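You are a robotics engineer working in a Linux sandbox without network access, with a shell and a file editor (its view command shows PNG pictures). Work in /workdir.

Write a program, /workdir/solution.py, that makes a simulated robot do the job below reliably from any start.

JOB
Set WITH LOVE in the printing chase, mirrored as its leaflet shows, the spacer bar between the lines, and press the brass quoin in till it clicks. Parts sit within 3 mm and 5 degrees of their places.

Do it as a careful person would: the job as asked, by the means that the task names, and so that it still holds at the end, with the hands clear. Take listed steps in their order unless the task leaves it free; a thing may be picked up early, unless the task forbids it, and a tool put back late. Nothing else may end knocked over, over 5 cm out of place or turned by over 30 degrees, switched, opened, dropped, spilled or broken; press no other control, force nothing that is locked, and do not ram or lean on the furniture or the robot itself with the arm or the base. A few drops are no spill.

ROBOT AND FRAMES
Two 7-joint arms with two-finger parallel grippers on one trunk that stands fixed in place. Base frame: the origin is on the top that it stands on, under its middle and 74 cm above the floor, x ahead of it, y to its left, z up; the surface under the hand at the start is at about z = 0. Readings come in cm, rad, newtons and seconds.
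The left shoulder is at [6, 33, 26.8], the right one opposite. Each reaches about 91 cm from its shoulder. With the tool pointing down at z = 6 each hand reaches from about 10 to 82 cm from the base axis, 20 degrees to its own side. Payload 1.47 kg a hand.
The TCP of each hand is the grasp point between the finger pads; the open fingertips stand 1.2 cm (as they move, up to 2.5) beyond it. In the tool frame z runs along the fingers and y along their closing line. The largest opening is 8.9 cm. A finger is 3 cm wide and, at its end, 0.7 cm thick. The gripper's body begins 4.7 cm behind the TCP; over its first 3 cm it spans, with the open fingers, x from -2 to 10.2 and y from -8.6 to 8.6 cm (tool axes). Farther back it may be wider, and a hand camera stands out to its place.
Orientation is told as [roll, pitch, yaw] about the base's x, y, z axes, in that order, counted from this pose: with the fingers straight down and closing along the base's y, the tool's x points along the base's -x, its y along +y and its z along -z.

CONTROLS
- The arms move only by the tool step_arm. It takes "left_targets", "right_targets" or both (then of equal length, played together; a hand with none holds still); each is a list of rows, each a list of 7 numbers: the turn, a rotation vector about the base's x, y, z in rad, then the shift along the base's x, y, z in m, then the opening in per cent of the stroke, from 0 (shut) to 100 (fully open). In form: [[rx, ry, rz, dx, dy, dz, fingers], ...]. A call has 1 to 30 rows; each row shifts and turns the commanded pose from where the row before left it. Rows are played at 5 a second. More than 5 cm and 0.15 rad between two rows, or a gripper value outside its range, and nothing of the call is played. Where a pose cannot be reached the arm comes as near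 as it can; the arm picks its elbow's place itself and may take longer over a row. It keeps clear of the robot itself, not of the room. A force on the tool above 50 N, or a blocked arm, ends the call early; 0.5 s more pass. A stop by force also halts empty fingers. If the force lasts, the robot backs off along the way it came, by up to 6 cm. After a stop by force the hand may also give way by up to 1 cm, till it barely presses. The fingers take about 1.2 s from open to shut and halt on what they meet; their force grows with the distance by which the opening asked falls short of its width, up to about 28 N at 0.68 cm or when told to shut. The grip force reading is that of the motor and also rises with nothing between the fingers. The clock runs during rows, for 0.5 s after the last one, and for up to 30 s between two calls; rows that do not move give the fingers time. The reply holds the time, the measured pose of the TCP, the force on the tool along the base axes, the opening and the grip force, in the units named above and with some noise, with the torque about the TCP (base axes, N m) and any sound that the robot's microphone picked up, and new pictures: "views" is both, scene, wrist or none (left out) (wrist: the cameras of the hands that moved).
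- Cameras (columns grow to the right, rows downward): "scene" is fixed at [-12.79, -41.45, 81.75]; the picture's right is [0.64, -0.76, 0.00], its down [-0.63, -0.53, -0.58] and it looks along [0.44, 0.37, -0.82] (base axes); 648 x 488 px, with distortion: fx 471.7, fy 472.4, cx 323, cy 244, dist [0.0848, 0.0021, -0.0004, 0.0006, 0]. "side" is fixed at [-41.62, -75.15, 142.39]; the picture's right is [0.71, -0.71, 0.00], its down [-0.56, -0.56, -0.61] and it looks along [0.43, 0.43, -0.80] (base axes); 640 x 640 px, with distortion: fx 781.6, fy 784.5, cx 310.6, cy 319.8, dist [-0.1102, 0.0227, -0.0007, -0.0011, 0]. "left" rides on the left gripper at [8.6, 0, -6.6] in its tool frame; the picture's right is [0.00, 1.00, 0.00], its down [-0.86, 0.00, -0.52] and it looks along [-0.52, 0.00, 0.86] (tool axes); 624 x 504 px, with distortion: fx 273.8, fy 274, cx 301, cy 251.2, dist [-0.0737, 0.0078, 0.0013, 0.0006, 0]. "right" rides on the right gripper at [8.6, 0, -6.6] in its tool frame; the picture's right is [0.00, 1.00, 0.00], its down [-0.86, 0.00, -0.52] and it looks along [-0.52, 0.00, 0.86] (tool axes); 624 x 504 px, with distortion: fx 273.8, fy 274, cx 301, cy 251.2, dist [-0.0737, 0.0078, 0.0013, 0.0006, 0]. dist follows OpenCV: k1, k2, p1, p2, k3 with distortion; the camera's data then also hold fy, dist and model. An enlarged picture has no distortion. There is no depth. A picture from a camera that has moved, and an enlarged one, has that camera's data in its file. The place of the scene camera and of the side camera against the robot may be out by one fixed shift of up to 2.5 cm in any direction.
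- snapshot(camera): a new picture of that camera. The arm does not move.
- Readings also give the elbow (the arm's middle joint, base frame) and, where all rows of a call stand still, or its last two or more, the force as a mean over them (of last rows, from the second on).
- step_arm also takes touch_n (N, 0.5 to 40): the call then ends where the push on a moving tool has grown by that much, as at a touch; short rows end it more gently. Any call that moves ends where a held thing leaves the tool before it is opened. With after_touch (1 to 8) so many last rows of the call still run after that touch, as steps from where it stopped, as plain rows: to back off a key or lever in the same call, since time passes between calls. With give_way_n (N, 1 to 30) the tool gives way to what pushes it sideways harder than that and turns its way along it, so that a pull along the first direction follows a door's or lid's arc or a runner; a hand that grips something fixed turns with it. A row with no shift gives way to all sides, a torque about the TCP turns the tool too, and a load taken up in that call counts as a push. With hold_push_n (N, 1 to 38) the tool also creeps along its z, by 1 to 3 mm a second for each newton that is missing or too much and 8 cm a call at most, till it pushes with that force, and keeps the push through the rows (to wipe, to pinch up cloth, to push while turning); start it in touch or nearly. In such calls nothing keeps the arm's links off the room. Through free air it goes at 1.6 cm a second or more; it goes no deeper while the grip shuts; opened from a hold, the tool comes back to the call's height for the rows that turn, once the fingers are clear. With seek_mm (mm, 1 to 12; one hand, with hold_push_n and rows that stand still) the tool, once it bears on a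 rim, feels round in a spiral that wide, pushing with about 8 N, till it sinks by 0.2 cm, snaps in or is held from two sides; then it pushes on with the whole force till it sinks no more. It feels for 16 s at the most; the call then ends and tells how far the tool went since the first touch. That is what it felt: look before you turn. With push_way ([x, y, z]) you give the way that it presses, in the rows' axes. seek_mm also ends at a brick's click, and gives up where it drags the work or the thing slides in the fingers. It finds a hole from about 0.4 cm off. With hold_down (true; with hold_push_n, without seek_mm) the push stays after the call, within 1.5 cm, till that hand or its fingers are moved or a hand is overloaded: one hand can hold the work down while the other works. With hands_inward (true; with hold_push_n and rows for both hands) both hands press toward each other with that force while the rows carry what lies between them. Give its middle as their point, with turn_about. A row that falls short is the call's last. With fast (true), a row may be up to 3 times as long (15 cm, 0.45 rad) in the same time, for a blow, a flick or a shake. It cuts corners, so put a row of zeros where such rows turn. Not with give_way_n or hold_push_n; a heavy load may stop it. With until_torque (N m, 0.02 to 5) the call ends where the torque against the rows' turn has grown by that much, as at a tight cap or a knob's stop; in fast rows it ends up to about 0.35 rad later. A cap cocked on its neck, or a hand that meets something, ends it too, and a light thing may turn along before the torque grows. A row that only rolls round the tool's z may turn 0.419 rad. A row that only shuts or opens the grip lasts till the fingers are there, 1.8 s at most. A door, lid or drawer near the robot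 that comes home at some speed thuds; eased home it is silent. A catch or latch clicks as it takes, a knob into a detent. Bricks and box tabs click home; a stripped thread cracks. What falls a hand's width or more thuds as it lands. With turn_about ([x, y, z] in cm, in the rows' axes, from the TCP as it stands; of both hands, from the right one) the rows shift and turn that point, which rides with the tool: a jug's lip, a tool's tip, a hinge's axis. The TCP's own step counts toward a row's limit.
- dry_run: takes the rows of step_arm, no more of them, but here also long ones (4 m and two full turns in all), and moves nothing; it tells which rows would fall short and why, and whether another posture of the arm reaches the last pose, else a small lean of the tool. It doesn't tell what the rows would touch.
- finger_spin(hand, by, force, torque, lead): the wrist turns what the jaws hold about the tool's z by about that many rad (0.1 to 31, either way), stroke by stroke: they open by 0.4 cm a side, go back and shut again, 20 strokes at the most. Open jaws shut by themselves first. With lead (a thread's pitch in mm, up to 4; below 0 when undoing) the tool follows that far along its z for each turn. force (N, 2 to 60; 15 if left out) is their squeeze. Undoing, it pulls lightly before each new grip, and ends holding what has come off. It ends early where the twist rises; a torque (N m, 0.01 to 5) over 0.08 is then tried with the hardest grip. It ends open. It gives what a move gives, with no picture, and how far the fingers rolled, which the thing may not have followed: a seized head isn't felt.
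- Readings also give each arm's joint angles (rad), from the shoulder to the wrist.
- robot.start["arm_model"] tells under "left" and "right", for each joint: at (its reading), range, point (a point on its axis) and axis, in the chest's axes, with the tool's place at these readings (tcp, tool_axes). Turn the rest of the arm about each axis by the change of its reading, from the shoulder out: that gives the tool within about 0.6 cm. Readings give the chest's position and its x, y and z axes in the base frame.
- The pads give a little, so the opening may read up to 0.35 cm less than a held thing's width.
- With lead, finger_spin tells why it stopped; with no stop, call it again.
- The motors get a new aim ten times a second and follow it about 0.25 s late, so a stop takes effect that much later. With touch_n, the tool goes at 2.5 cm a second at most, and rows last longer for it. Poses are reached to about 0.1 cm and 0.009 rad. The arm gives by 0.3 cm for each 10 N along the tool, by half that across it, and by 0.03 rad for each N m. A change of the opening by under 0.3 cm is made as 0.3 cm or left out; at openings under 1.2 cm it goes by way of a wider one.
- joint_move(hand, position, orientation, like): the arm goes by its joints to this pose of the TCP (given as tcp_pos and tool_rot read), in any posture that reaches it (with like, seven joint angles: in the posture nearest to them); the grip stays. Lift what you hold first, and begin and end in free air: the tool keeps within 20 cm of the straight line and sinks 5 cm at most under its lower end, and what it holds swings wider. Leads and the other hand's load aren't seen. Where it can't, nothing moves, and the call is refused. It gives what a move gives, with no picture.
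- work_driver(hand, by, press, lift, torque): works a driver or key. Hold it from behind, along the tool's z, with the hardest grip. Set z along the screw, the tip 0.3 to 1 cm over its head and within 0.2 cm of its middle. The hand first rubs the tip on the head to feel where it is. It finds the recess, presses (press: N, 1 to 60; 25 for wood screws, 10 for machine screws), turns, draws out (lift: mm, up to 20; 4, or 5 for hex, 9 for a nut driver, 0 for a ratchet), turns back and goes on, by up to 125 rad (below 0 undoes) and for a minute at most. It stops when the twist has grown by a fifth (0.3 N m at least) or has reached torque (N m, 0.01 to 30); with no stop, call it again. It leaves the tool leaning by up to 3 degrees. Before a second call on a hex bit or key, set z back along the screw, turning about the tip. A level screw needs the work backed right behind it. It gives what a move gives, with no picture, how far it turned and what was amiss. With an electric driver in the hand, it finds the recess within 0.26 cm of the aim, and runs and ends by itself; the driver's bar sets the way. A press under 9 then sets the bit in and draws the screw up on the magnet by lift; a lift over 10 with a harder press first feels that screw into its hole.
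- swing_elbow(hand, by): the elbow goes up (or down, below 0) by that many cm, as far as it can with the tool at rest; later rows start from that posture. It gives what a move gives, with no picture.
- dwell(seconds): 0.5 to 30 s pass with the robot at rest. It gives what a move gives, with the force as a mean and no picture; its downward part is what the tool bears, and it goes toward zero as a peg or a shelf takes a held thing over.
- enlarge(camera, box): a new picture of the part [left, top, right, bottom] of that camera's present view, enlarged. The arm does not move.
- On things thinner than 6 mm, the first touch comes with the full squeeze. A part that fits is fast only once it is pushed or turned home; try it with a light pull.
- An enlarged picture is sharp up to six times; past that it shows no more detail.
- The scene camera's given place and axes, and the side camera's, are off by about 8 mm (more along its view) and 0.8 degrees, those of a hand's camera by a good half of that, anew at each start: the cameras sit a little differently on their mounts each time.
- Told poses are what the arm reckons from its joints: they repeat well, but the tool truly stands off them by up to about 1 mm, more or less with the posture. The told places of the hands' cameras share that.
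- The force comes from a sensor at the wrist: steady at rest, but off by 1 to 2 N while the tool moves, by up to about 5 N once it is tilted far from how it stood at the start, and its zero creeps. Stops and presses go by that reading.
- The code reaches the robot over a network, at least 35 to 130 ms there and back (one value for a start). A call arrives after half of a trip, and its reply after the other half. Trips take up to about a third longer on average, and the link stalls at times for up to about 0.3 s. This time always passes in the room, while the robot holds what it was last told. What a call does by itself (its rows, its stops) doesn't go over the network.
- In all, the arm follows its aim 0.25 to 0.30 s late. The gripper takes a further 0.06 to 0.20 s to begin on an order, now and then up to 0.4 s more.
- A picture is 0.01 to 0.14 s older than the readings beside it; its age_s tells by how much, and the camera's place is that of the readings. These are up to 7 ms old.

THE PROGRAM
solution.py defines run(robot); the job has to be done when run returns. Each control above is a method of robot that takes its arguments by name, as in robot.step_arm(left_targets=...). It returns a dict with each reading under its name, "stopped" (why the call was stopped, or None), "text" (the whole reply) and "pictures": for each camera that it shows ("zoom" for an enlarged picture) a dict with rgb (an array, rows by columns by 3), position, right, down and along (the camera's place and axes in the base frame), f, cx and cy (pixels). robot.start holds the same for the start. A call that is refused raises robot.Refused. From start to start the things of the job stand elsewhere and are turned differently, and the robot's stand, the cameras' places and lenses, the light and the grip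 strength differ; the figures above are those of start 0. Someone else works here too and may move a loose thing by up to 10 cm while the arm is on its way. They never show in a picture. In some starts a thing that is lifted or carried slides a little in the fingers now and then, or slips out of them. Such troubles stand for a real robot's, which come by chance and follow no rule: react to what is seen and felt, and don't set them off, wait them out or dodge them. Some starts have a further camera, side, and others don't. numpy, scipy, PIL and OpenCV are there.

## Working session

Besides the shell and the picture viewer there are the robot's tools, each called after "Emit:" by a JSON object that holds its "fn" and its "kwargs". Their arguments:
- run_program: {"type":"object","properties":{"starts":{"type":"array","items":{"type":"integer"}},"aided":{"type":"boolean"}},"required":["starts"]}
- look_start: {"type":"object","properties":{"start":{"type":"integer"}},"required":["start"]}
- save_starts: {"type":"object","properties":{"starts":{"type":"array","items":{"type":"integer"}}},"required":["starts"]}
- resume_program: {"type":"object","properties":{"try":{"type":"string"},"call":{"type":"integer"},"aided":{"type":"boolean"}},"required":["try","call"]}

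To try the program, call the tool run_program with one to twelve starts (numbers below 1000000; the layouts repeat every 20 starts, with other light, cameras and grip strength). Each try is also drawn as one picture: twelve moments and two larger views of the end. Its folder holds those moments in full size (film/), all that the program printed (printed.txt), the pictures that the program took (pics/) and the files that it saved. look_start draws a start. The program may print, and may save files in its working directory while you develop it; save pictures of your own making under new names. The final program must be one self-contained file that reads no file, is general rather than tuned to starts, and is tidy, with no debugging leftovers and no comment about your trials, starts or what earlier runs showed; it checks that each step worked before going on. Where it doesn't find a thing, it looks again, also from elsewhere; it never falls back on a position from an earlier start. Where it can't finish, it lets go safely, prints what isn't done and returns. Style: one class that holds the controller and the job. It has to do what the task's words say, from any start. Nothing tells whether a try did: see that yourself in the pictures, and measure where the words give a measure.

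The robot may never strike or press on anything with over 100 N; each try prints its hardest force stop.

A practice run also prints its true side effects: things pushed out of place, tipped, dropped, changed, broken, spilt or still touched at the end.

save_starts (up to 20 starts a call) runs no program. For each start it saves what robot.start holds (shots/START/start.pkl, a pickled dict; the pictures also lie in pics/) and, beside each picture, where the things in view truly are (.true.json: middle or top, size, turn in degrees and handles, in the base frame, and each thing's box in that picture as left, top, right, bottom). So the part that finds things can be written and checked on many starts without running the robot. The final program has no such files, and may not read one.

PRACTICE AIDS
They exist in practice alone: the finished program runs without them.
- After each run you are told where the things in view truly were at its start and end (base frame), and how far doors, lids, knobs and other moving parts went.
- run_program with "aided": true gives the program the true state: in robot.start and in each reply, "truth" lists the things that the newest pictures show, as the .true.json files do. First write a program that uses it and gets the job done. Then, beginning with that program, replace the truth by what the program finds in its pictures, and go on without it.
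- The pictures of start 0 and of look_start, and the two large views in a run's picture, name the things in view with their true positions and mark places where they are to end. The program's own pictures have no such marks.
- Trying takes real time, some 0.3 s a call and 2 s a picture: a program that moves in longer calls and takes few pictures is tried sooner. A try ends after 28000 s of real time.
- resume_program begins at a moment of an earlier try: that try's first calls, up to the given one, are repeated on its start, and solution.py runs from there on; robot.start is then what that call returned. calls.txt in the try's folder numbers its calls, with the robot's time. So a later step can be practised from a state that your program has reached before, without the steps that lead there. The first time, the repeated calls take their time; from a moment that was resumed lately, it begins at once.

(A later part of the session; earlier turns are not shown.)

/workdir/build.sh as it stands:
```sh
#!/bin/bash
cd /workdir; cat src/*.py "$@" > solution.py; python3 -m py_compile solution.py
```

View /workdir/v/s.png

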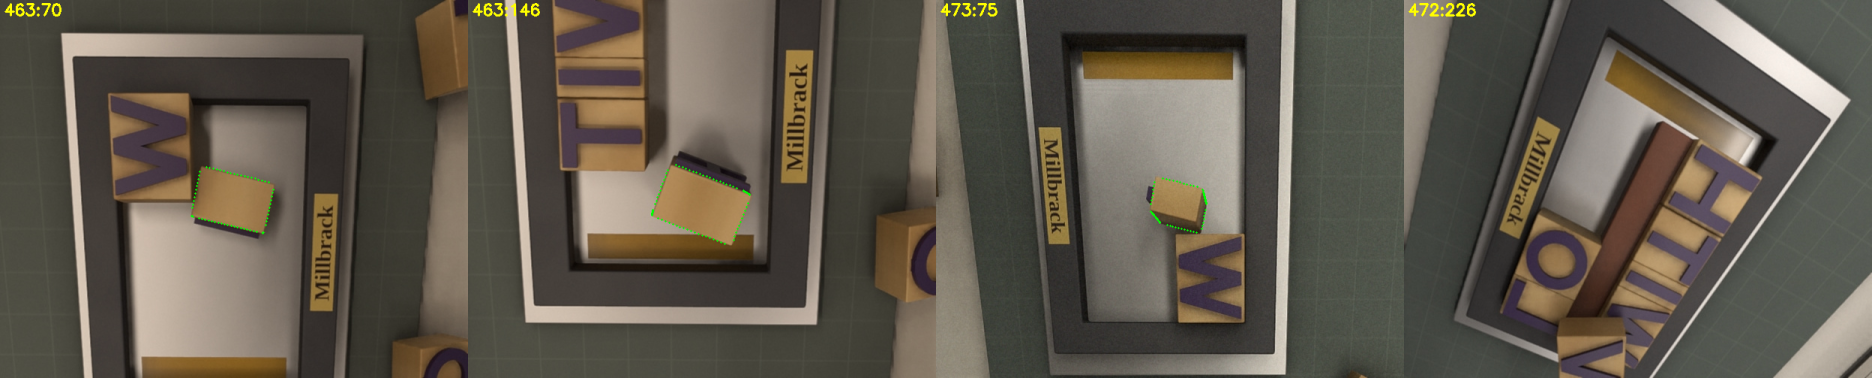

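```bash
cd /workdir; cut -c1-200 /tmp/a.txt; cat src/a_geometry.py; sed -n 120,260p src/b_pictures.py
```

```text
"""Sets WITH LOVE in the printing chase and locks it with the quoin.

Lengths are in cm, angles in rad, poses are 4 x 4 matrices. The chase's frame has x to the
right and y away from its name plate, with z measured from the table. A part's frame sits in
its middle and is parallel to the chase's when the part is in its place.
"""
from collections import Counter
from itertools import chain, combinations, islice, product
from types import SimpleNamespace as Record

import cv2
import numpy as np
from scipy.ndimage import gaussian_filter1d
from scipy.optimize import least_squares
from scipy.spatial.transform import Rotation

X, Y, Z = np.eye(3)
SIDE = {"left": 1, "right": -1}

# The chase and the board under it: half sizes and heights.
WELL = np.array([6.225, 4.09])
RIM = np.array([7.79, 5.65])
BED = np.array([9.0, 6.38])
BOARD = np.array([33.0, 12.0])
BOARD_MIDDLE = np.array([0.0, 2.0])
BOARD_Z, BED_Z, RIM_Z, TYPE_Z = 0.6, 1.3, 2.35, 3.63
NAME_PLATE = (-2.52, 2.52, -5.43, -4.41)
BRASS_STRIP = (-6.03, -4.93, -3.51, 3.51)
LEAFLET = (42.0, 31.0)

# The gripper, in the tool's frame.
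STROKE = 8.89
FINGERS_DOWN = np.diag([-1.0, 1.0, -1.0])
CAMERA_PLACE = np.array([8.6, 0.0, -6.6])
CAMERA_AXES = np.array([[0, 1, 0], [-0.8556, 0, -0.5176], [-0.5176, 0, 0.8556]]).T


def turn(vector):
    return cv2.Rodrigues(np.asarray(vector, float))[0]


def turn_vector(matrix):
    return Rotation.from_matrix(matrix[:3, :3]).as_rotvec()


def frame(place=(0, 0, 0), axes=np.eye(3)):
    pose = np.eye(4)
    pose[:3, :3], pose[:3, 3] = axes, place
    return pose


def inverse(pose):
    return frame(-pose[:3, :3].T @ pose[:3, 3], pose[:3, :3].T)


def carry(pose, points):
    return np.asarray(points, float) @ pose[:3, :3].T + pose[:3, 3]


def shifted(pose, by):
    return frame(pose[:3, 3] + by, pose[:3, :3])


def nudged(pose, step):
    """The pose shifted by step[:3] and turned about its own origin by step[3:]."""
    return frame(pose[:3, 3] + step[:3], turn(step[3:]) @ pose[:3, :3])


def difference(pose, other):
    """The step that nudges other into pose."""
    return np.r_[pose[:3, 3] - other[:3, 3], turn_vector(pose[:3, :3] @ other[:3, :3].T)]


def heading(pose):
    return np.arctan2(pose[1, 0], pose[0, 0])


def unit(vectors):
    return vectors / np.maximum(np.linalg.norm(vectors, axis=-1, keepdims=True), 1e-9)


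def tool_axes(yaw, pitch=0.0):
    """Fingers down, then pitched (camera side up), then turned about the vertical."""
    return turn(yaw * Z) @ turn(pitch * Y) @ FINGERS_DOWN


def yaw_and_lean(tool):
    """Splits a tool's orientation into a turn about the vertical and a lean that follows it."""
    up = -tool[:3, 2]
    lean = unit(np.cross(Z, up)) * np.arccos(np.clip(up[2], -1, 1))
    return heading(turn(-lean) @ tool[:3, :3] @ FINGERS_DOWN), lean


def box(pose, low, high):
    low, high = np.asarray(low, float), np.asarray(high, float)
    return pose @ frame((low + high) / 2), np.abs(high - low) / 2


def corners(solid):
    pose, half = solid
    return carry(pose, np.array(list(product((-1, 1), repeat=3))) * half)


def separation(boxes, others):
    """The gap from each box to each other one, below 0 where they overlap, and the way across it."""
    (a, half_a), (b, half_b) = (map(np.array, zip(*group)) for group in (boxes, others))
    shape = (len(a), len(b), 3, 3)
    axes_a = np.broadcast_to(a[:, None, :3, :3].swapaxes(2, 3), shape)
    axes_b = np.broadcast_to(b[None, :, :3, :3].swapaxes(2, 3), shape)
    crossed = np.cross(axes_a[:, :, :, None], axes_b[:, :, None]).reshape(*shape[:2], 9, 3)
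    ways = unit(np.concatenate([axes_a, axes_b, crossed], axis=2))
    apart = ways @ (b[None, :, :3, 3] - a[:, None, :3, 3])[..., None]
    gaps = np.abs(apart[..., 0]) - (np.abs(ways @ axes_a.swapaxes(2, 3)) * half_a[:, None, None]).sum(-1)
    gaps -= (np.abs(ways @ axes_b.swapaxes(2, 3)) * half_b[None, :, None]).sum(-1)
    gaps[np.linalg.norm(ways, axis=-1) < 0.5] = -np.inf
    return gaps.max(-1), np.take_along_axis(ways * np.sign(apart), gaps.argmax(-1)[..., None, None], 2)[:, :, 0]


def clearance(boxes, others):
    return separation(boxes, others)[0].min() if boxes and others else np.inf


def within(reach, solid, others):
    return [other for other, gap in zip(others, separation([solid], others)[0][0]) if gap < reach]


def in_front(eye, solid, others):
    """Those of the other boxes that may hide this one from the eye."""
    pose, half = solid
    return [other for other, way in zip(others, separation([solid], others)[1][0])
            if (eye - pose[:3, 3]) @ way > np.abs(way @ pose[:3, :3]) @ half]


def fingertip(opening):
    """How far the fingertips stand beyond the TCP; the fingers swing on 5.5 cm links."""
    return np.sqrt(5.5 ** 2 - (3.55 - (STROKE - opening) / 2) ** 2) - 3.0


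def finger_boxes(tool, opening):
    """The pads and their backing."""
    tip, inner = fingertip(opening), opening / 2
    return [box(tool, (-width, side * inner, tip - 4.3), (width, side * (inner + depth), tip - short))
            for side in (-1, 1) for width, depth, short in ((1.55, 0.7, 0.0), (0.9, 1.25, 0.8))]


def hand_boxes(tool, opening):
    """The knuckles, the gripper's body, the wrist, the camera and its bracket."""
    tip, span = fingertip(opening), opening / 2 + 4.3
    return [box(tool, low, high) for low, high in (
        ((-1.7, -span, -8.0), (1.7, span, tip - 4.2)), ((-2.0, -5.4, -13.0), (2.0, 5.4, -4.7)),
        ((-5.6, -4.6, -26.0), (4.6, 4.6, -7.7)), ((7.0, -1.7, -9.0), (10.4, 1.7, -4.7)),
        ((3.0, -1.2, -16.0), (10.0, 1.2, -8.0)))]


def chase_boxes(chase):
    """The bed and the four walls."""
    (well_x, well_y), (rim_x, rim_y) = WELL, RIM
    walls = [box(chase, (-rim_x, s * well_y, BED_Z), (rim_x, s * rim_y, RIM_Z)) for s in (-1, 1)]
    walls += [box(chase, (s * well_x, -rim_y, BED_Z), (s * rim_x, rim_y, RIM_Z)) for s in (-1, 1)]
    return [box(chase, (*-BED, BOARD_Z), (*BED, BED_Z))] + walls


def rectangle(left, right, near, far):
    return np.array([(left, near), (right, near), (right, far), (left, far)], float)


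def centred(half):
    return rectangle(-half[0], half[0], -half[1], half[1])


def raised(outline, height):
    return np.c_[outline, np.full(len(outline), height)]


def along_outline(outline, spacing, margin):
    """Points along a counter-clockwise outline, with its direction and outward normal at each."""
    points, ways = [], []
    for start, end in zip(outline, np.roll(outline, -1, axis=0)):
        length = np.linalg.norm(end - start)
        count = max(1, round((length - 2 * margin) / spacing))
        keep = min(margin / length, 0.5)
        shares = keep + (1 - 2 * keep) * (np.arange(count) + 0.5) / count
        points.append(start + shares[:, None] * (end - start))
        ways.append(np.tile((end - start) / length, (count, 1)))
    ways = raised(np.vstack(ways), 0.0)
    return np.vstack(points), ways, np.cross(ways, Z)
        paint(pattern, cv2.convexHull(np.vstack(rim))[:, 0], (-0.5, 0))
        paint(pattern, cv2.intersectConvexConvex(*well)[1][:, 0], (0.7, 0))
        paint(pattern, drawn(rectangle(*BRASS_STRIP), BED_Z, yaw), (0.3, 0.8))
        paint(pattern, drawn(rectangle(*NAME_PLATE), RIM_Z, yaw), (0.4, 0.7))
        _, score, _, where = cv2.minMaxLoc(cv2.matchTemplate(image, pattern, cv2.TM_CCOEFF_NORMED))
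        if score > best[0]:
            best = (score, frame([*(np.array(where) / scale - span + near[:2]), 0], turn(yaw * Z)))
    return best[::-1]


def chase_edges(eye):
    """The chase's edges that show from a point in its frame, and how the picture changes across them."""
    edges = []
    for name, outline, height in (("well", centred(WELL), RIM_Z), ("rim", centred(RIM), RIM_Z),
                                  ("bed", centred(BED), BED_Z - 0.04), ("plate", rectangle(*NAME_PLATE), RIM_Z + 0.05),
                                  ("strip", rectangle(*BRASS_STRIP), BED_Z + 0.01)):
        flat, ways, outward = along_outline(outline, 0.25, 0.2)
        points = raised(flat, height)
        facing = ((eye - points) * outward).sum(1) / (eye[2] - height)
        at_rim, at_bed = (np.abs(points + (eye - points) * (z - height) / (eye[2] - height))[:, :2]
                          for z in (RIM_Z, BED_Z))
        change = np.tile({"plate": (0.0, -1.0), "strip": (0.0, -1.0), "bed": (-1.0, 0.0)}.get(name, (1.0, 0.0)),
                         (len(points), 1))
        if name == "well":
            change[facing > 0] *= -1
            shows = (facing > 0) | (facing < -0.2)
        elif name == "rim":
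            shows = (facing < 0) & (at_bed < BED - 0.2).all(1)
        elif name == "bed":
            shows = (at_rim > RIM + 0.2).any(1)
        else:
            shows = (at_rim < WELL - 0.15).all(1) | (name == "plate")
        edges.append([item[shows] for item in (points, ways, outward, change)])
    return [np.vstack(items) for items in zip(*edges)]


def fit_chase(view, chase, spread, hidden_by=(), reaches=(0.45, 0.25, 0.12, 0.08)):
    """The chase's pose from its edges in one picture, and the share of them that was found."""
    rgb = np.float32(view.rgb)
    image = np.dstack([rgb.mean(2), rgb[..., :2].mean(2) - rgb[..., 2], open_view(view, view.fingers + list(hidden_by))])
    prior, share = chase, 0.0
    for reach in reaches:
        points, ways, outward, change = chase_edges(carry(inverse(chase), view.pose[:3, 3]))
        scale = view.f / np.linalg.norm(view.pose[:3, 3] - carry(chase, RIM_Z * Z))
        offsets = np.linspace(-1, 1, 25) * max(reach * scale, 3.0)
        axes = chase[:3, :3].T
        cuts, pixels, normals = cross_sections(view, image, carry(chase, points), ways @ axes, outward @ axes, offsets)
        rise = gaussian_filter1d((cuts[..., :2] * change[:, None]).sum(2), max(1.0, 0.8 / (offsets[1] - offsets[0])),
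                                 axis=1, order=1, mode="nearest") / (offsets[1] - offsets[0])
        found, strength = peaks(rise, offsets)
        free = cuts[..., 2].min(1) > 0.99
        good = free & (strength > 2.0)
        if good.sum() < 30:
            return prior, 0.0
        seen = pixels + found[:, None] * normals
        chase, misses = settle(chase, [(view, points[good], seen[good], normals[good])], prior, spread, reach / 2.5)
        share = (np.abs(misses) < 0.05).sum() / free.sum()
    return chase, share


def find_chase(view, near, span, yaws, contents=()):
    """The chase's pose in a picture that shows most of it, or None. contents are boxes in its frame."""
    rough, _ = spot_chase(view, near, span, yaws)
    for offset in product((0, -0.6, 0.6), repeat=2):
        start = shifted(rough, [*offset, 0])
        chase, share = fit_chase(view, start, np.repeat([1.0, 0.03], 3), [(start @ pose, half) for pose, half in contents])
        if share > 0.82:
            return chase
    return None


def board_colour(view, chase):
    """The colour that this camera gives the board, round the chase."""
    flat = np.vstack([along_outline(centred(BED + margin), 0.3, 0)[0] for margin in (1.5, 2.5, 3.5)])
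    pixels = project(view, carry(chase, raised(flat, BOARD_Z)))
    return np.median(sample(view.rgb, pixels)[sample(open_view(view, view.fingers), pixels) > 0.99], axis=0)


def solve_mount(sights):
    """How a hand camera truly sits on its mount, and where the chase is for that hand.

    A sight is (the camera's told pose, the chase's pose in the camera's frame).
    """
    first = sights[0][0] @ sights[0][1]

    def unpack(values):
        return frame(values[:3], turn(values[3:6])), frame([*values[6:8], 0], turn(values[8] * Z))

    def misses(values):
        mount, chase = unpack(values)
        each = [difference(told @ mount @ seen, chase) / np.repeat([0.05, 0.003], 3) for told, seen in sights]
        return np.r_[np.ravel(each), values[:3] / 0.5, values[3:6] / 0.01]

    start = np.r_[np.zeros(6), first[:2, 3], heading(first)]
    result = least_squares(misses, start, loss="soft_l1", f_scale=2.0)
    return (*unpack(result.x), np.median(np.abs(result.fun)))


# ---------------------------------------------------------------- the leaflet in two pictures

def matched_points(first, second):
    """The places of the details that two pictures have in common."""
    sift = cv2.SIFT_create(contrastThreshold=0.02)
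    (keys, marks), (other_keys, other_marks) = (
        sift.detectAndCompute(cv2.cvtColor(view.rgb, cv2.COLOR_RGB2GRAY), np.uint8(open_view(view, view.fingers)))
        for view in (first, second))
    if min(len(keys), len(other_keys)) < 2:
        return np.zeros((0, 3))
    pairs = [best for best, rival in cv2.BFMatcher().knnMatch(marks, other_marks, 2) if best.distance < 0.8 * rival.distance]
    pixels = np.reshape([(keys[pair.queryIdx].pt, other_keys[pair.trainIdx].pt) for pair in pairs], (-1, 2, 2))
    one, other = (unit(np.c_[(pixels[:, k] - view.centre) / view.f, np.ones(len(pixels))]) @ view.pose[:3, :3].T
                  for k, view in enumerate((first, second)))
    baseline, normal = second.pose[:3, 3] - first.pose[:3, 3], np.cross(one, other)
    lengths = (np.cross(baseline, other) * normal).sum(1) / np.maximum((normal ** 2).sum(1), 1e-9)
    meet = (np.abs(unit(normal) @ baseline) < 0.25) & (lengths > 15) & (lengths < 70)
    return (first.pose[:3, 3] + lengths[:, None] * one)[meet]


def find_leaflet(first, second):
    """The leaflet's sheet as a box, from the plane that its print lies in; None if there is none."""
    points = matched_points(first, second)
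    points = points[points[:, 2] > 2.5]
    if len(points) < 25:
        return None
    trios = points[np.random.default_rng(0).integers(len(points), size=(400, 3))]
    normals = unit(np.cross(trios[:, 1] - trios[:, 0], trios[:, 2] - trios[:, 0]))
    near = np.abs(((points - trios[:, :1]) * normals[:, None]).sum(2)) < 0.3
    points = points[near[np.argmax(near.sum(1) * (np.abs(np.abs(normals[:, 2]) - 0.5) < 0.3))]]
    if len(points) < 25:
        return None
    middle = points.mean(0)
    front = np.linalg.svd(points - middle, full_matrices=False)[2][2]
    front *= np.sign(front[2])
    right = unit(np.cross(Z, front))
    up = np.cross(front, right)
    sheet = frame(middle - up * middle[2] / up[2], np.c_[right, up, front])
    along = (points - middle) @ right
    slack = max(1.0, LEAFLET[0] - np.ptp(along))
    return box(sheet, (along.min() - slack, 0, -0.4), (along.max() + slack, LEAFLET[1], 0.1))
```

```bash
cd /workdir; cut -c1-220 /tmp/a.txt; pgrep -af t23; ./build.sh; python - <<'E'
import ast,re
src=open('/workdir/solution.py').read(); t=ast.parse(src)
names=[n.name for n in ast.walk(t) if isinstance(n,(ast.FunctionDef,ast.ClassDef))]+[x.id for n in t.body if isinstance(n,ast.Assign) for tg in n.targets for x in ast.walk(tg) if isinstance(x,ast.Name)]+[a.asname or a.name for n in t.body if isinstance(n,(ast.Import,ast.ImportFrom)) for a in n.names]
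print([n for n in names if len(re.findall(r'\b'+n+r'\b',src))<2], max(map(len,src.split('\n'))), src.count('\n'))
E
```

```text
['__init__'] 136 1757
```

Emit:
{"fn": "run_program", "kwargs": {"starts": [600,601,603,605,606,612,613,614,616,618]}}

```text
start 600: the program ran to its end; ended at 685 s after 520 calls; force stops 0; side effects: none; picture: runs/033_start600/film.png
truly, at the start (base frame, cm): wooden w letter middle [32.3, 29.5, 1.8], turned -99.0 degrees; wooden i letter middle [35.4, -4.1, 1.8], turned 27.0 degrees; wooden t letter middle [14.6, -10.9, 1.7], turned 157.0 degrees; wooden h letter middle [38.9, 24.5, 1.8], turned -11.0 degrees; wooden l letter middle [14.6, -24.0, 1.7], turned 129.0 degrees; wooden o letter middle [14.4, -0.5, 1.7], turned 130.0 degrees; wooden v letter middle [38.7, -25.4, 1.8], turned -89.0 degrees; wooden e letter middle [41.2, 12.7, 1.2], turned -95.0 degrees; brown spacer bar middle [35.0, -24.0, 1.3], turned -90.0 degrees; brass spring quoin middle [35.0, 20.0, 1.6], turned 0.0 degrees; greeting leaflet middle [55.7, 1.3, 13.3], turned -87.0 degrees; type project board middle [27.0, -2.0, 0.3], turned -90.0 degrees; iron printing chase middle [25.0, -2.0, 1.5], turned -90.0 degrees; wooden u letter middle [20.0, -24.3, 1.8], turned -88.0 degrees; wooden y letter middle [20.0, 27.1, 1.8], turned -89.0 degrees
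truly, at the end (base frame, cm): wooden w letter middle [27.5, -6.2, 2.5], turned -90.0 degrees; wooden i letter middle [27.5, -3.5, 2.5], turned 90.0 degrees; wooden t letter middle [27.5, -1.5, 2.5], turned -90.0 degrees; wooden h letter middle [27.5, 1.2, 2.5], turned -90.0 degrees; wooden l letter middle [22.6, -7.0, 2.5], turned -90.0 degrees; wooden o letter middle [22.6, -4.4, 2.5], turned 90.0 degrees; wooden v letter middle [22.6, -1.4, 2.5], turned -90.0 degrees; wooden e letter middle [22.7, 1.4, 2.5], turned -90.0 degrees; brown spacer bar middle [25.1, -2.8, 2.0], turned -90.0 degrees; brass spring quoin middle [25.0, 3.4, 2.3], turned -90.0 degrees; tea towel middle [34.5, -73.6, 1.6], its own corners [[32.0, -66.3, 0.1], [21.7, -75.9, 0.1], [46.2, -78.9, 0.4], [39.3, -62.0, 0.2]], 28% lying open; sealed card blank case middle [54.0, 71.0, 4.7], turned -93.0 degrees; wooden y letter middle [20.0, 27.1, 1.8], turned -89.0 degrees; wooden u letter middle [20.0, -24.3, 1.8], turned -88.0 degrees
WITH LOVE is set and the quoin is locked.

start 601: the program ran to its end; ended at 691 s after 541 calls; force stops 0; side effects: none; picture: runs/033_start601/film.png
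truly, at the start (base frame, cm): wooden w letter middle [39.1, 33.3, 1.8], turned 78.0 degrees; wooden i letter middle [42.7, -4.0, 1.8], turned -90.0 degrees; wooden t letter middle [42.0, -29.2, 1.8], turned -36.0 degrees; wooden h letter middle [33.8, 35.5, 1.8], turned -83.0 degrees; wooden l letter middle [27.3, -28.8, 1.8], turned 159.0 degrees; wooden o letter middle [18.8, 18.1, 1.5], turned 76.0 degrees; wooden v letter middle [19.5, -8.7, 1.7], turned 80.0 degrees; wooden e letter middle [44.6, 20.1, 1.7], turned -121.0 degrees; brown spacer bar middle [40.0, -19.0, 1.3], turned -90.0 degrees; brass spring quoin middle [40.0, 25.0, 1.6], turned 0.0 degrees; iron printing chase middle [30.0, 3.0, 1.5], turned -90.0 degrees; type project board middle [32.0, 3.0, 0.3], turned -90.0 degrees; greeting leaflet middle [61.0, -2.8, 13.3], turned -91.0 degrees; wooden u letter middle [25.0, -19.3, 1.8], turned -88.0 degrees; wooden y letter middle [25.0, 32.1, 1.8], turned -89.0 degrees
truly, at the end (base frame, cm): wooden w letter middle [32.5, -1.2, 2.5], turned -90.0 degrees; wooden i letter middle [32.5, 1.5, 2.5], turned -90.0 degrees; wooden t letter middle [32.5, 3.5, 2.5], turned -90.0 degrees; wooden h letter middle [32.5, 6.2, 2.5], turned -90.0 degrees; wooden l letter middle [27.7, -2.0, 2.5], turned -90.0 degrees; wooden o letter middle [27.7, 0.6, 2.5], turned -90.0 degrees; wooden v letter middle [27.7, 3.6, 2.5], turned -90.0 degrees; wooden e letter middle [27.7, 6.4, 2.5], turned -90.0 degrees; brown spacer bar middle [30.1, 2.2, 2.0], turned -90.0 degrees; brass spring quoin middle [30.0, 8.4, 2.3], turned -90.0 degrees; tea towel middle [39.5, -68.6, 1.6], its own corners [[37.0, -61.3, 0.1], [26.7, -70.9, 0.1], [51.2, -73.9, 0.4], [44.3,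 -57.0, 0.2]], 28% lying open; wooden y letter middle [25.0, 32.1, 1.8], turned -89.0 degrees; sealed card blank case middle [59.0, 76.0, 4.7], turned -93.0 degrees; wooden u letter middle [25.0, -19.3, 1.8], turned -88.0 degrees
WITH LOVE is set and the quoin is locked.

start 603: the program ran to its end; ended at 670 s after 524 calls; force stops 0; side effects: none; picture: runs/033_start603/film.png
truly, at the start (base frame, cm): wooden w letter middle [34.8, 34.3, 1.8], turned 66.0 degrees; wooden i letter middle [43.6, -8.1, 1.8], turned 150.0 degrees; wooden t letter middle [19.5, -5.5, 1.7], turned -163.0 degrees; wooden h letter middle [21.7, 22.8, 1.8], turned -11.0 degrees; wooden l letter middle [13.0, -20.7, 1.2], turned -93.0 degrees; wooden o letter middle [19.5, 8.6, 1.7], turned -176.0 degrees; wooden v letter middle [32.3, -29.3, 1.8], turned 176.0 degrees; wooden e letter middle [43.1, 14.0, 1.8], turned -175.0 degrees; brown spacer bar middle [40.0, -19.0, 1.3], turned -90.0 degrees; brass spring quoin middle [40.0, 25.0, 1.6], turned 0.0 degrees; greeting leaflet middle [58.1, -1.4, 13.3], turned -91.0 degrees; iron printing chase middle [30.0, 3.0, 1.5], turned -90.0 degrees; type project board middle [32.0, 3.0, 0.3], turned -90.0 degrees; wooden u letter middle [25.0, -19.3, 1.8], turned -88.0 degrees; wooden y letter middle [25.0, 32.1, 1.8], turned -89.0 degrees; tea towel middle [39.5, -68.6, 1.6], its own corners [[37.0, -61.3, 0.1], [26.7, -70.9, 0.1], [51.2, -73.9, 0.4], [44.3, -57.1, 0.2]], 28% lying open
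truly, at the end (base frame, cm): wooden w letter middle [32.5, -1.2, 2.5], turned -90.0 degrees; wooden i letter middle [32.5, 1.5, 2.5], turned 90.0 degrees; wooden t letter middle [32.5, 3.5, 2.5], turned -90.0 degrees; wooden h letter middle [32.5, 6.2, 2.5], turned 90.0 degrees; wooden l letter middle [27.6, -2.0, 2.5], turned -90.0 degrees; wooden o letter middle [27.6, 0.6, 2.5], turned 90.0 degrees; wooden v letter middle [27.6, 3.6, 2.5], turned -90.0 degrees; wooden e letter middle [27.6, 6.4, 2.5], turned -90.0 degrees; brown spacer bar middle [30.0, 2.2, 2.0], turned -90.0 degrees; brass spring quoin middle [30.0, 8.4, 2.3], turned -90.0 degrees; tea towel middle [39.5, -68.6, 1.6], its own corners [[37.0, -61.3, 0.1], [26.7, -70.9, 0.1], [51.2, -73.9, 0.4], [44.3, -57.1, 0.2]], 28% lying open; wooden y letter middle [25.0, 32.1, 1.8], turned -89.0 degrees; sealed card blank case middle [59.0, 76.0, 4.7], turned -93.0 degrees; wooden u letter middle [25.0, -19.3, 1.8], turned -88.0 degrees
WITH LOVE is set and the quoin is locked.

start 605: the program ran to its end; ended at 783 s after 646 calls; force stops 0; side effects: none; picture: runs/033_start605/film.png
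truly, at the start (base frame, cm): wooden w letter middle [38.3, 39.4, 1.2], turned 173.0 degrees; wooden i letter middle [32.5, -15.9, 1.8], turned -92.0 degrees; wooden t letter middle [31.9, -9.4, 1.8], turned -54.0 degrees; wooden h letter middle [25.0, 25.3, 1.8], turned -87.0 degrees; wooden l letter middle [4.3, -17.6, 1.2], turned -26.0 degrees; wooden o letter middle [16.5, 20.8, 1.2], turned -73.0 degrees; wooden v letter middle [29.7, -27.2, 1.8], turned 172.0 degrees; wooden e letter middle [40.9, 14.2, 1.8], turned -20.0 degrees; brown spacer bar middle [40.0, -19.0, 1.3], turned -90.0 degrees; brass spring quoin middle [40.0, 25.0, 1.6], turned 0.0 degrees; greeting leaflet middle [59.6, 6.8, 13.3], turned -84.0 degrees; wooden u letter middle [25.0, -19.3, 1.8], turned -88.0 degrees; iron printing chase middle [30.0, 3.0, 1.5], turned -90.0 degrees; type project board middle [32.0, 3.0, 0.3], turned -90.0 degrees; wooden y letter middle [25.0, 32.1, 1.8], turned -89.0 degrees
truly, at the end (base frame, cm): wooden w letter middle [32.5, -1.2, 2.5], turned -90.0 degrees; wooden i letter middle [32.5, 1.5, 2.5], turned -90.0 degrees; wooden t letter middle [32.5, 3.5, 2.5], turned -90.0 degrees; wooden h letter middle [32.5, 6.2, 2.5], turned -90.0 degrees; wooden l letter middle [27.6, -2.0, 2.5], turned -90.0 degrees; wooden o letter middle [27.6, 0.6, 2.5], turned 90.0 degrees; wooden v letter middle [27.6, 3.6, 2.5], turned -90.0 degrees; wooden e letter middle [27.6, 6.4, 2.5], turned -90.0 degrees; brown spacer bar middle [30.1, 2.2, 2.0], turned -90.0 degrees; brass spring quoin middle [30.0, 8.4, 2.3], turned -90.0 degrees; tea towel middle [39.5, -68.6, 1.6], its own corners [[37.0, -61.3, 0.1], [26.7, -70.9, 0.1], [51.2, -73.9, 0.4], [44.3,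 -57.0, 0.2]], 28% lying open; wooden y letter middle [25.0, 32.1, 1.8], turned -89.0 degrees; sealed card blank case middle [59.0, 76.0, 4.7], turned -93.0 degrees; wooden u letter middle [25.0, -19.3, 1.8], turned -88.0 degrees
WITH LOVE is set and the quoin is locked.

start 606: the program ran to its end; ended at 146 s after 78 calls; force stops 0; side effects: none; picture: runs/033_start606/film.png
truly, at the start (base frame, cm): wooden w letter middle [34.3, 34.8, 1.8], turned 155.0 degrees; wooden i letter middle [38.8, -4.2, 1.8], turned 23.0 degrees; wooden t letter middle [30.3, -6.4, 1.8], turned -149.0 degrees; wooden h letter middle [31.4, 25.9, 1.8], turned -128.0 degrees; wooden l letter middle [20.2, -23.2, 1.8], turned -69.0 degrees; wooden o letter middle [16.9, 21.1, 1.2], turned -82.0 degrees; wooden v letter middle [31.7, -14.2, 1.8], turned -58.0 degrees; wooden e letter middle [38.1, 20.4, 1.8], turned 17.0 degrees; brown spacer bar middle [40.0, -14.0, 1.3], turned -90.0 degrees; brass spring quoin middle [40.0, 30.0, 1.6], turned 0.0 degrees; wooden u letter middle [25.0, -14.3, 1.8], turned -88.0 degrees; iron printing chase middle [30.0, 8.0, 1.5], turned -90.0 degrees; greeting leaflet middle [59.0, 17.8, 13.3], turned -86.0 degrees; type project board middle [32.0, 8.0, 0.3], turned -90.0 degrees; wooden y letter middle [25.0, 37.1, 1.8], turned -89.0 degrees
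truly, at the end (base frame, cm): wooden w letter middle [34.3, 34.8, 1.8], turned 155.0 degrees; wooden i letter middle [38.8, -4.2, 1.8], turned 23.0 degrees; wooden t letter middle [30.3, -6.4, 1.8], turned -149.0 degrees; wooden h letter middle [31.4, 25.9, 1.8], turned -128.0 degrees; wooden l letter middle [20.2, -23.2, 1.8], turned -69.0 degrees; wooden o letter middle [16.9, 21.1, 1.2], turned -82.0 degrees; wooden v letter middle [31.7, -14.2, 1.8], turned -58.0 degrees; wooden e letter middle [38.1, 20.4, 1.8], turned 17.0 degrees; brown spacer bar middle [40.0, -14.0, 1.3], turned -90.0 degrees; brass spring quoin middle [40.0, 30.0, 1.6], turned 0.0 degrees; tea towel middle [39.5, -63.6, 1.6], its own corners [[37.0, -56.3, 0.1], [26.7, -65.9, 0.1], [51.2, -68.9, 0.4], [44.3, -52.0, 0.2]], 28% lying open; wooden y letter middle [25.0, 37.1, 1.8], turned -89.0 degrees; sealed card blank case middle [59.0, 81.0, 4.7], turned -93.0 degrees
Stopped: the right camera could not be calibrated.
Not set: W, I, T, H, spacer, L, O, V, E, quoin - the quoin is not locked.

start 612: the program ran to its end; ended at 762 s after 565 calls; force stops 0; side effects: none; picture: runs/033_start612/film.png
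truly, at the start (base frame, cm): wooden w letter middle [37.2, 33.7, 1.8], turned 137.0 degrees; wooden i letter middle [33.1, -12.3, 1.8], turned 1.0 degrees; wooden t letter middle [19.6, -7.5, 1.7], turned -110.0 degrees; wooden h letter middle [22.3, 26.2, 1.8], turned 7.0 degrees; wooden l letter middle [7.3, -19.2, 1.2], turned 96.0 degrees; wooden o letter middle [16.8, 17.7, 1.2], turned -69.0 degrees; wooden v letter middle [36.9, -33.5, 1.2], turned 77.0 degrees; wooden e letter middle [44.9, -8.5, 1.6], turned 166.0 degrees; brown spacer bar middle [40.0, -19.0, 1.3], turned -90.0 degrees; brass spring quoin middle [40.0, 25.0, 1.6], turned 0.0 degrees; greeting leaflet middle [58.1, 6.0, 13.3], turned -89.0 degrees; iron printing chase middle [30.0, 3.0, 1.5], turned -90.0 degrees; type project board middle [32.0, 3.0, 0.3], turned -90.0 degrees; wooden u letter middle [25.0, -19.3, 1.8], turned -88.0 degrees; wooden y letter middle [25.0, 32.1, 1.8], turned -89.0 degrees
truly, at the end (base frame, cm): wooden w letter middle [32.5, -1.2, 2.5], turned -90.0 degrees; wooden i letter middle [32.5, 1.5, 2.5], turned 90.0 degrees; wooden t letter middle [32.5, 3.5, 2.5], turned -90.0 degrees; wooden h letter middle [32.5, 6.2, 2.5], turned 90.0 degrees; wooden l letter middle [27.7, -2.0, 2.5], turned -90.0 degrees; wooden o letter middle [27.7, 0.6, 2.5], turned 90.0 degrees; wooden v letter middle [27.7, 3.6, 2.5], turned -90.0 degrees; wooden e letter middle [27.7, 6.4, 2.5], turned -90.0 degrees; brown spacer bar middle [30.1, 2.2, 2.0], turned -90.0 degrees; brass spring quoin middle [30.0, 8.4, 2.3], turned -90.0 degrees; tea towel middle [39.5, -68.6, 1.6], its own corners [[37.0, -61.3, 0.1], [26.7, -70.9, 0.1], [51.2, -73.9, 0.4], [44.3, -57.0,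 0.2]], 28% lying open; wooden y letter middle [25.0, 32.1, 1.8], turned -89.0 degrees; sealed card blank case middle [59.0, 76.0, 4.7], turned -93.0 degrees; wooden u letter middle [25.0, -19.3, 1.8], turned -88.0 degrees
WITH LOVE is set and the quoin is locked.

start 613: the program ran to its end; ended at 684 s after 520 calls; force stops 0; side effects: none; picture: runs/033_start613/film.png
truly, at the start (base frame, cm): wooden w letter middle [41.2, 33.8, 1.8], turned -32.0 degrees; wooden i letter middle [40.8, 14.5, 1.8], turned 135.0 degrees; wooden t letter middle [34.2, -23.2, 1.8], turned 70.0 degrees; wooden h letter middle [33.3, 29.5, 1.8], turned -147.0 degrees; wooden l letter middle [18.5, -24.2, 1.5], turned 35.0 degrees; wooden o letter middle [16.8, 4.8, 1.2], turned 177.0 degrees; wooden v letter middle [29.7, -34.5, 1.2], turned -63.0 degrees; wooden e letter middle [40.9, -7.6, 1.8], turned -117.0 degrees; brown spacer bar middle [40.0, -19.0, 1.3], turned -90.0 degrees; brass spring quoin middle [40.0, 25.0, 1.6], turned 0.0 degrees; greeting leaflet middle [57.9, 8.4, 13.3], turned -88.0 degrees; type project board middle [32.0, 3.0, 0.3], turned -90.0 degrees; iron printing chase middle [30.0, 3.0, 1.5], turned -90.0 degrees; tea towel middle [39.5, -68.6, 1.6], its own corners [[37.0, -61.3, 0.1], [26.7, -70.9, 0.1], [51.2, -73.9, 0.4], [44.3, -57.0, 0.2]], 28% lying open; wooden u letter middle [25.0, -19.3, 1.8], turned -88.0 degrees
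truly, at the end (base frame, cm): wooden w letter middle [32.5, -1.2, 2.5], turned -90.0 degrees; wooden i letter middle [32.5, 1.5, 2.5], turned 90.0 degrees; wooden t letter middle [32.5, 3.5, 2.5], turned -90.0 degrees; wooden h letter middle [32.5, 6.2, 2.5], turned 90.0 degrees; wooden l letter middle [27.6, -2.0, 2.5], turned -90.0 degrees; wooden o letter middle [27.6, 0.6, 2.5], turned 90.0 degrees; wooden v letter middle [27.6, 3.6, 2.5], turned -90.0 degrees; wooden e letter middle [27.6, 6.4, 2.5], turned -90.0 degrees; brown spacer bar middle [30.1, 2.2, 2.0], turned -90.0 degrees; brass spring quoin middle [30.0, 8.4, 2.3], turned -90.0 degrees; tea towel middle [39.5, -68.6, 1.6], its own corners [[37.0, -61.3, 0.1], [26.7, -70.9, 0.1], [51.2, -73.9, 0.4], [44.3, -57.0, 0.2]], 28% lying open; wooden y letter middle [25.0, 32.1, 1.8], turned -89.0 degrees; wooden u letter middle [25.0, -19.3, 1.8], turned -88.0 degrees
WITH LOVE is set and the quoin is locked.

start 614: the program ran to its end; ended at 718 s after 575 calls; force stops 0; side effects: none; picture: runs/033_start614/film.png
truly, at the start (base frame, cm): wooden w letter middle [19.2, 23.0, 1.6], turned -69.0 degrees; wooden i letter middle [40.0, -6.6, 1.8], turned -180.0 degrees; wooden t letter middle [41.1, -34.9, 1.2], turned 140.0 degrees; wooden h letter middle [30.1, 20.1, 1.8], turned -161.0 degrees; wooden l letter middle [21.0, -30.9, 1.6], turned -20.0 degrees; wooden o letter middle [14.4, -0.8, 1.2], turned -82.0 degrees; wooden v letter middle [40.8, -28.9, 1.8], turned -144.0 degrees; wooden e letter middle [36.3, 16.2, 1.8], turned -80.0 degrees; brown spacer bar middle [41.5, -20.1, 1.3], turned 16.0 degrees; brass spring quoin middle [40.0, 25.0, 1.6], turned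 0.0 degrees; greeting leaflet middle [59.3, 4.6, 13.3], turned -93.0 degrees; iron printing chase middle [30.0, 3.0, 1.5], turned -90.0 degrees; type project board middle [32.0, 3.0, 0.3], turned -90.0 degrees; wooden u letter middle [25.0, -19.3, 1.8], turned -88.0 degrees; tea towel middle [39.5, -68.6, 1.6], its own corners [[37.0, -61.3, 0.1], [26.7, -70.9, 0.1], [51.2, -73.9, 0.4], [44.3, -57.0, 0.2]], 28% lying open
truly, at the end (base frame, cm): wooden w letter middle [32.5, -1.2, 2.5], turned -90.0 degrees; wooden i letter middle [32.5, 1.5, 2.5], turned -90.0 degrees; wooden t letter middle [32.5, 3.5, 2.5], turned -90.0 degrees; wooden h letter middle [32.5, 6.2, 2.5], turned -90.0 degrees; wooden l letter middle [27.6, -2.0, 2.5], turned -90.0 degrees; wooden o letter middle [27.6, 0.6, 2.5], turned -90.0 degrees; wooden v letter middle [27.6, 3.6, 2.5], turned -90.0 degrees; wooden e letter middle [27.6, 6.4, 2.5], turned -90.0 degrees; brown spacer bar middle [30.1, 2.2, 2.0], turned 90.0 degrees; brass spring quoin middle [30.0, 8.4, 2.3], turned -90.0 degrees; tea towel middle [39.5, -68.6, 1.6], its own corners [[37.0, -61.3, 0.1], [26.7, -70.9, 0.1], [51.2, -73.9, 0.4], [44.3, -57.0, 0.2]], 28% lying open; wooden y letter middle [25.0, 32.1, 1.8], turned -89.0 degrees; wooden u letter middle [25.0, -19.3, 1.8], turned -88.0 degrees
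WITH LOVE is set and the quoin is locked.

start 616: the program ran to its end; ended at 846 s after 747 calls; force stops 0; side effects: none; picture: runs/033_start616/film.png
truly, at the start (base frame, cm): wooden w letter middle [31.0, 39.3, 1.8], turned -75.0 degrees; wooden i letter middle [31.0, -11.0, 1.8], turned -161.0 degrees; wooden t letter middle [24.0, -20.2, 1.8], turned 79.0 degrees; wooden h letter middle [19.0, 29.0, 1.8], turned 90.0 degrees; wooden l letter middle [3.9, -21.8, 1.2], turned -67.0 degrees; wooden o letter middle [13.8, 11.9, 1.5], turned -83.0 degrees; wooden v letter middle [25.0, -15.4, 1.8], turned -176.0 degrees; wooden e letter middle [35.4, 4.1, 1.8], turned -113.0 degrees; brown spacer bar middle [35.0, -14.0, 1.3], turned -90.0 degrees; brass spring quoin middle [35.0, 30.0, 1.6], turned 0.0 degrees; greeting leaflet middle [53.0, 14.6, 13.3], turned -87.0 degrees; type project board middle [27.0, 8.0, 0.3], turned -90.0 degrees; iron printing chase middle [25.0, 8.0, 1.5], turned -90.0 degrees; wooden u letter middle [20.0, -14.3, 1.8], turned -88.0 degrees; tea towel middle [34.5, -63.6, 1.6], its own corners [[32.0, -56.3, 0.1], [21.7, -65.9, 0.1], [46.2, -68.9, 0.4], [39.3, -52.0, 0.2]], 28% lying open; wooden y letter middle [20.0, 37.1, 1.8], turned -89.0 degrees
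truly, at the end (base frame, cm): wooden w letter middle [27.5, 3.8, 2.5], turned -90.0 degrees; wooden i letter middle [27.5, 6.5, 2.5], turned 90.0 degrees; wooden t letter middle [27.5, 8.5, 2.5], turned -90.0 degrees; wooden h letter middle [27.5, 11.2, 2.5], turned -90.0 degrees; wooden l letter middle [22.7, 2.9, 2.5], turned -90.0 degrees; wooden o letter middle [22.6, 5.6, 2.5], turned -90.0 degrees; wooden v letter middle [22.6, 8.6, 2.5], turned -90.0 degrees; wooden e letter middle [22.6, 11.3, 2.5], turned -90.0 degrees; brown spacer bar middle [25.1, 7.2, 2.0], turned -90.0 degrees; brass spring quoin middle [25.0, 13.4, 2.3], turned -90.0 degrees; tea towel middle [34.5, -63.6, 1.6], its own corners [[32.0, -56.3, 0.1], [21.7, -65.9, 0.1], [46.2, -68.9, 0.4], [39.3, -52.0, 0.2]], 28% lying open; wooden y letter middle [20.0, 37.1, 1.8], turned -89.0 degrees
WITH LOVE is set and the quoin is locked.

start 618: the program ran to its end; ended at 741 s after 582 calls; force stops 0; side effects: none; picture: runs/033_start618/film.png
truly, at the start (base frame, cm): wooden w letter middle [26.0, 34.8, 1.8], turned -165.0 degrees; wooden i letter middle [30.5, -18.8, 1.8], turned 87.0 degrees; wooden t letter middle [13.9, -11.2, 1.5], turned -167.0 degrees; wooden h letter middle [37.9, 33.1, 1.8], turned -26.0 degrees; wooden l letter middle [18.0, -27.9, 1.8], turned -2.0 degrees; wooden o letter middle [14.0, 17.3, 1.5], turned -10.0 degrees; wooden v letter middle [27.9, -24.2, 1.8], turned 7.0 degrees; wooden e letter middle [33.1, 16.7, 1.8], turned -11.0 degrees; brown spacer bar middle [35.0, -19.0, 1.3], turned -90.0 degrees; brass spring quoin middle [35.0, 25.0, 1.6], turned 0.0 degrees; greeting leaflet middle [51.9, -6.6, 13.3], turned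 -88.0 degrees; type project board middle [27.0, 3.0, 0.3], turned -90.0 degrees; iron printing chase middle [25.0, 3.0, 1.5], turned -90.0 degrees; tea towel middle [34.5, -68.6, 1.6], its own corners [[32.0, -61.3, 0.1], [21.7, -70.9, 0.1], [46.2, -73.9, 0.4], [39.3, -57.0, 0.2]], 28% lying open; wooden u letter middle [20.0, -19.3, 1.8], turned -88.0 degrees
truly, at the end (base frame, cm): wooden w letter middle [27.5, -1.2, 2.5], turned -90.0 degrees; wooden i letter middle [27.5, 1.5, 2.5], turned 90.0 degrees; wooden t letter middle [27.5, 3.5, 2.5], turned -90.0 degrees; wooden h letter middle [27.5, 6.2, 2.5], turned -90.0 degrees; wooden l letter middle [22.6, -2.1, 2.5], turned -90.0 degrees; wooden o letter middle [22.6, 0.6, 2.5], turned 90.0 degrees; wooden v letter middle [22.6, 3.6, 2.5], turned -90.0 degrees; wooden e letter middle [22.6, 6.4, 2.5], turned -90.0 degrees; brown spacer bar middle [25.0, 2.2, 2.0], turned -90.0 degrees; brass spring quoin middle [25.0, 8.4, 2.3], turned -90.0 degrees; tea towel middle [34.5, -68.6, 1.6], its own corners [[32.0, -61.3, 0.1], [21.7, -70.9, 0.1], [46.2, -73.9, 0.4], [39.3, -57.0, 0.2]], 28% lying open; sealed card blank case middle [54.0, 76.0, 4.7], turned -93.0 degrees; wooden y letter middle [20.0, 32.1, 1.8], turned -89.0 degrees; wooden u letter middle [20.0, -19.3, 1.8], turned -88.0 degrees
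WITH LOVE is set and the quoin is locked.
```

```bash
cd /workdir; cp solution.py v/solution_033.py; cut -c1-220 /tmp/a.txt; sed -n 38,80p runs/033_start606/calls.txt | cut -c1-150; ls runs/033_start606/pics | tr '\n' ' '
```

```text
start460 185 [('W?', [22.3, -3.6, 2.9])] online []
start460 279 [('quoin', [22.6, -6.0, 4.6])] online [('O', [22.8, -4.4, 2.4])]
start460 287 [('quoin', [22.6, -6.0, 4.6])] online []
start460 305 [('quoin', [22.6, -6.0, 4.6])] online [('I', [22.8, -7.2, 2.8]), ('I?', [20.4, -6.2, 4.8]), ('spacer', [25.2, -2.8, 2.0])]
start460 318 [] online [('spacer', [25.1, -2.7, 2.0])]
start460 333 [] online [('spacer', [25.2, -2.7, 1.9])]
start460 348 [('T', [27.8, -1.3, 2.6])] online [('T', [27.6, -1.6, 3.1]), ('W', [27.7, -6.2, 2.4])]
start460 360 [] online [('spacer', [25.0, -2.7, 1.9])]
start460 375 [] online [('I', [27.6, -3.4, 2.5])]
start460 392 [('quoin?', [24.3, -5.8, 5.2])] online [('spacer', [25.2, -2.7, 1.9])]
start460 405 [] online [('spacer', [25.1, -2.7, 1.9])]
start460 420 [] online [('spacer', [25.3, -2.7, 1.9])]
032_start460 15 views 200s
start461 95 [('I?', [28.7, 0.5, 2.9])] online []
start461 197 [('spacer', [31.2, -1.3, 4.3])] online [('I', [32.3, 1.5, 2.4]), ('T', [32.3, 3.5, 2.4]), ('H', [32.3, 6.2, 2.4]), ('spacer', [31.2, -1.3, 4.3]), ('W', [32.3, -1.2, 2.4])]
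start461 249 [('O?', [27.6, 3.2, 4.8])] online [('I', [32.3, 1.5, 2.5]), ('T', [32.3, 3.5, 2.5]), ('H', [32.3, 6.3, 2.5]), ('W', [32.3, -1.2, 2.5]), ('spacer', [29.9, 2.3, 2.0])]
start461 268 [('O?', [27.5, 3.5, 2.9])] online []
032_start461 5 views 21s
start466 73 [('V', [32.4, 3.7, 2.9])] online [('I', [32.2, 2.7, 4.8]), ('W', [32.4, 3.7, 2.4])]
032_start466 2 views 14s
start465 73 [('I?', [28.6, -2.2, 2.9])] online []
032_start465 2 views 9s
38 70.7 s enlarge
39 73.3 s enlarge
40 74.9 s enlarge
41 77.9 s dry_run
42 81.2 s step_arm
43 81.2 s enlarge
44 81.6 s enlarge
45 82.0 s enlarge
46 82.5 s enlarge
47 82.8 s enlarge
48 83.2 s enlarge
49 83.4 s enlarge
50 87.4 s step_arm
51 91.0 s step_arm
52 95.5 s step_arm
53 95.5 s enlarge
54 97.7 s step_arm
55 97.8 s enlarge
56 101.6 s step_arm
57 101.7 s enlarge
58 105.3 s step_arm
59 105.4 s enlarge
60 109.3 s step_arm
61 109.4 s enlarge
62 113.2 s step_arm
63 113.2 s enlarge
64 119.2 s step_arm
65 119.2 s enlarge
66 121.4 s step_arm
67 121.5 s enlarge
68 125.2 s step_arm
69 125.2 s enlarge
70 129.1 s step_arm
71 129.2 s enlarge
72 133.2 s step_arm
73 133.3 s enlarge
74 137.6 s step_arm
75 137.6 s enlarge
76 139.7 s step_arm
77 144.5 s step_arm
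78 146.2 s joint_move
000_left.json 000_left.png 000_right.json 000_right.png 000_scene.json 000_scene.png 000_side.json 000_side.png 012_zoom.json 012_zoom.png 013_zoom.json 013_zoom.png 015_zoom.json 015_zoom.png 018_zoom.json 018_zoom.png 020_zoom.json 020_zoom.png 023_zoom.json 023_zoom.png 025_zoom.json 025_zoom.png 028_zoom.json 028_zoom.png 031_zoom.json 031_zoom.png 034_zoom.json 034_zoom.png 038_zoom.json 038_zoom.png 042_zoom.json 042_zoom.png 043_zoom.json 043_zoom.png 044_zoom.json 044_zoom.png 045_zoom.json 045_zoom.png 047_zoom.json 047_zoom.png 048_zoom.json 048_zoom.png 050_zoom.json 050_zoom.png 051_zoom.json 051_zoom.png 055_zoom.json 055_zoom.png 056_zoom.json 056_zoom.png 057_zoom.json 057_zoom.png 058_zoom.json 058_zoom.png 059_zoom.json 059_zoom.png 060_zoom.json 060_zoom.png 062_zoom.json 062_zoom.png 067_zoom.json 067_zoom.png 070_zoom.json 070_zoom.png 072_zoom.json 072_zoom.png 075_zoom.json 075_zoom.png 077_zoom.json 077_zoom.png 080_zoom.json 080_zoom.png 083_zoom.json 083_zoom.png 085_zoom.json 085_zoom.png 087_zoom.json 087_zoom.png 090_zoom.json 090_zoom.png 092_zoom.json 092_zoom.png 095_zoom.json 095_zoom.png 
```

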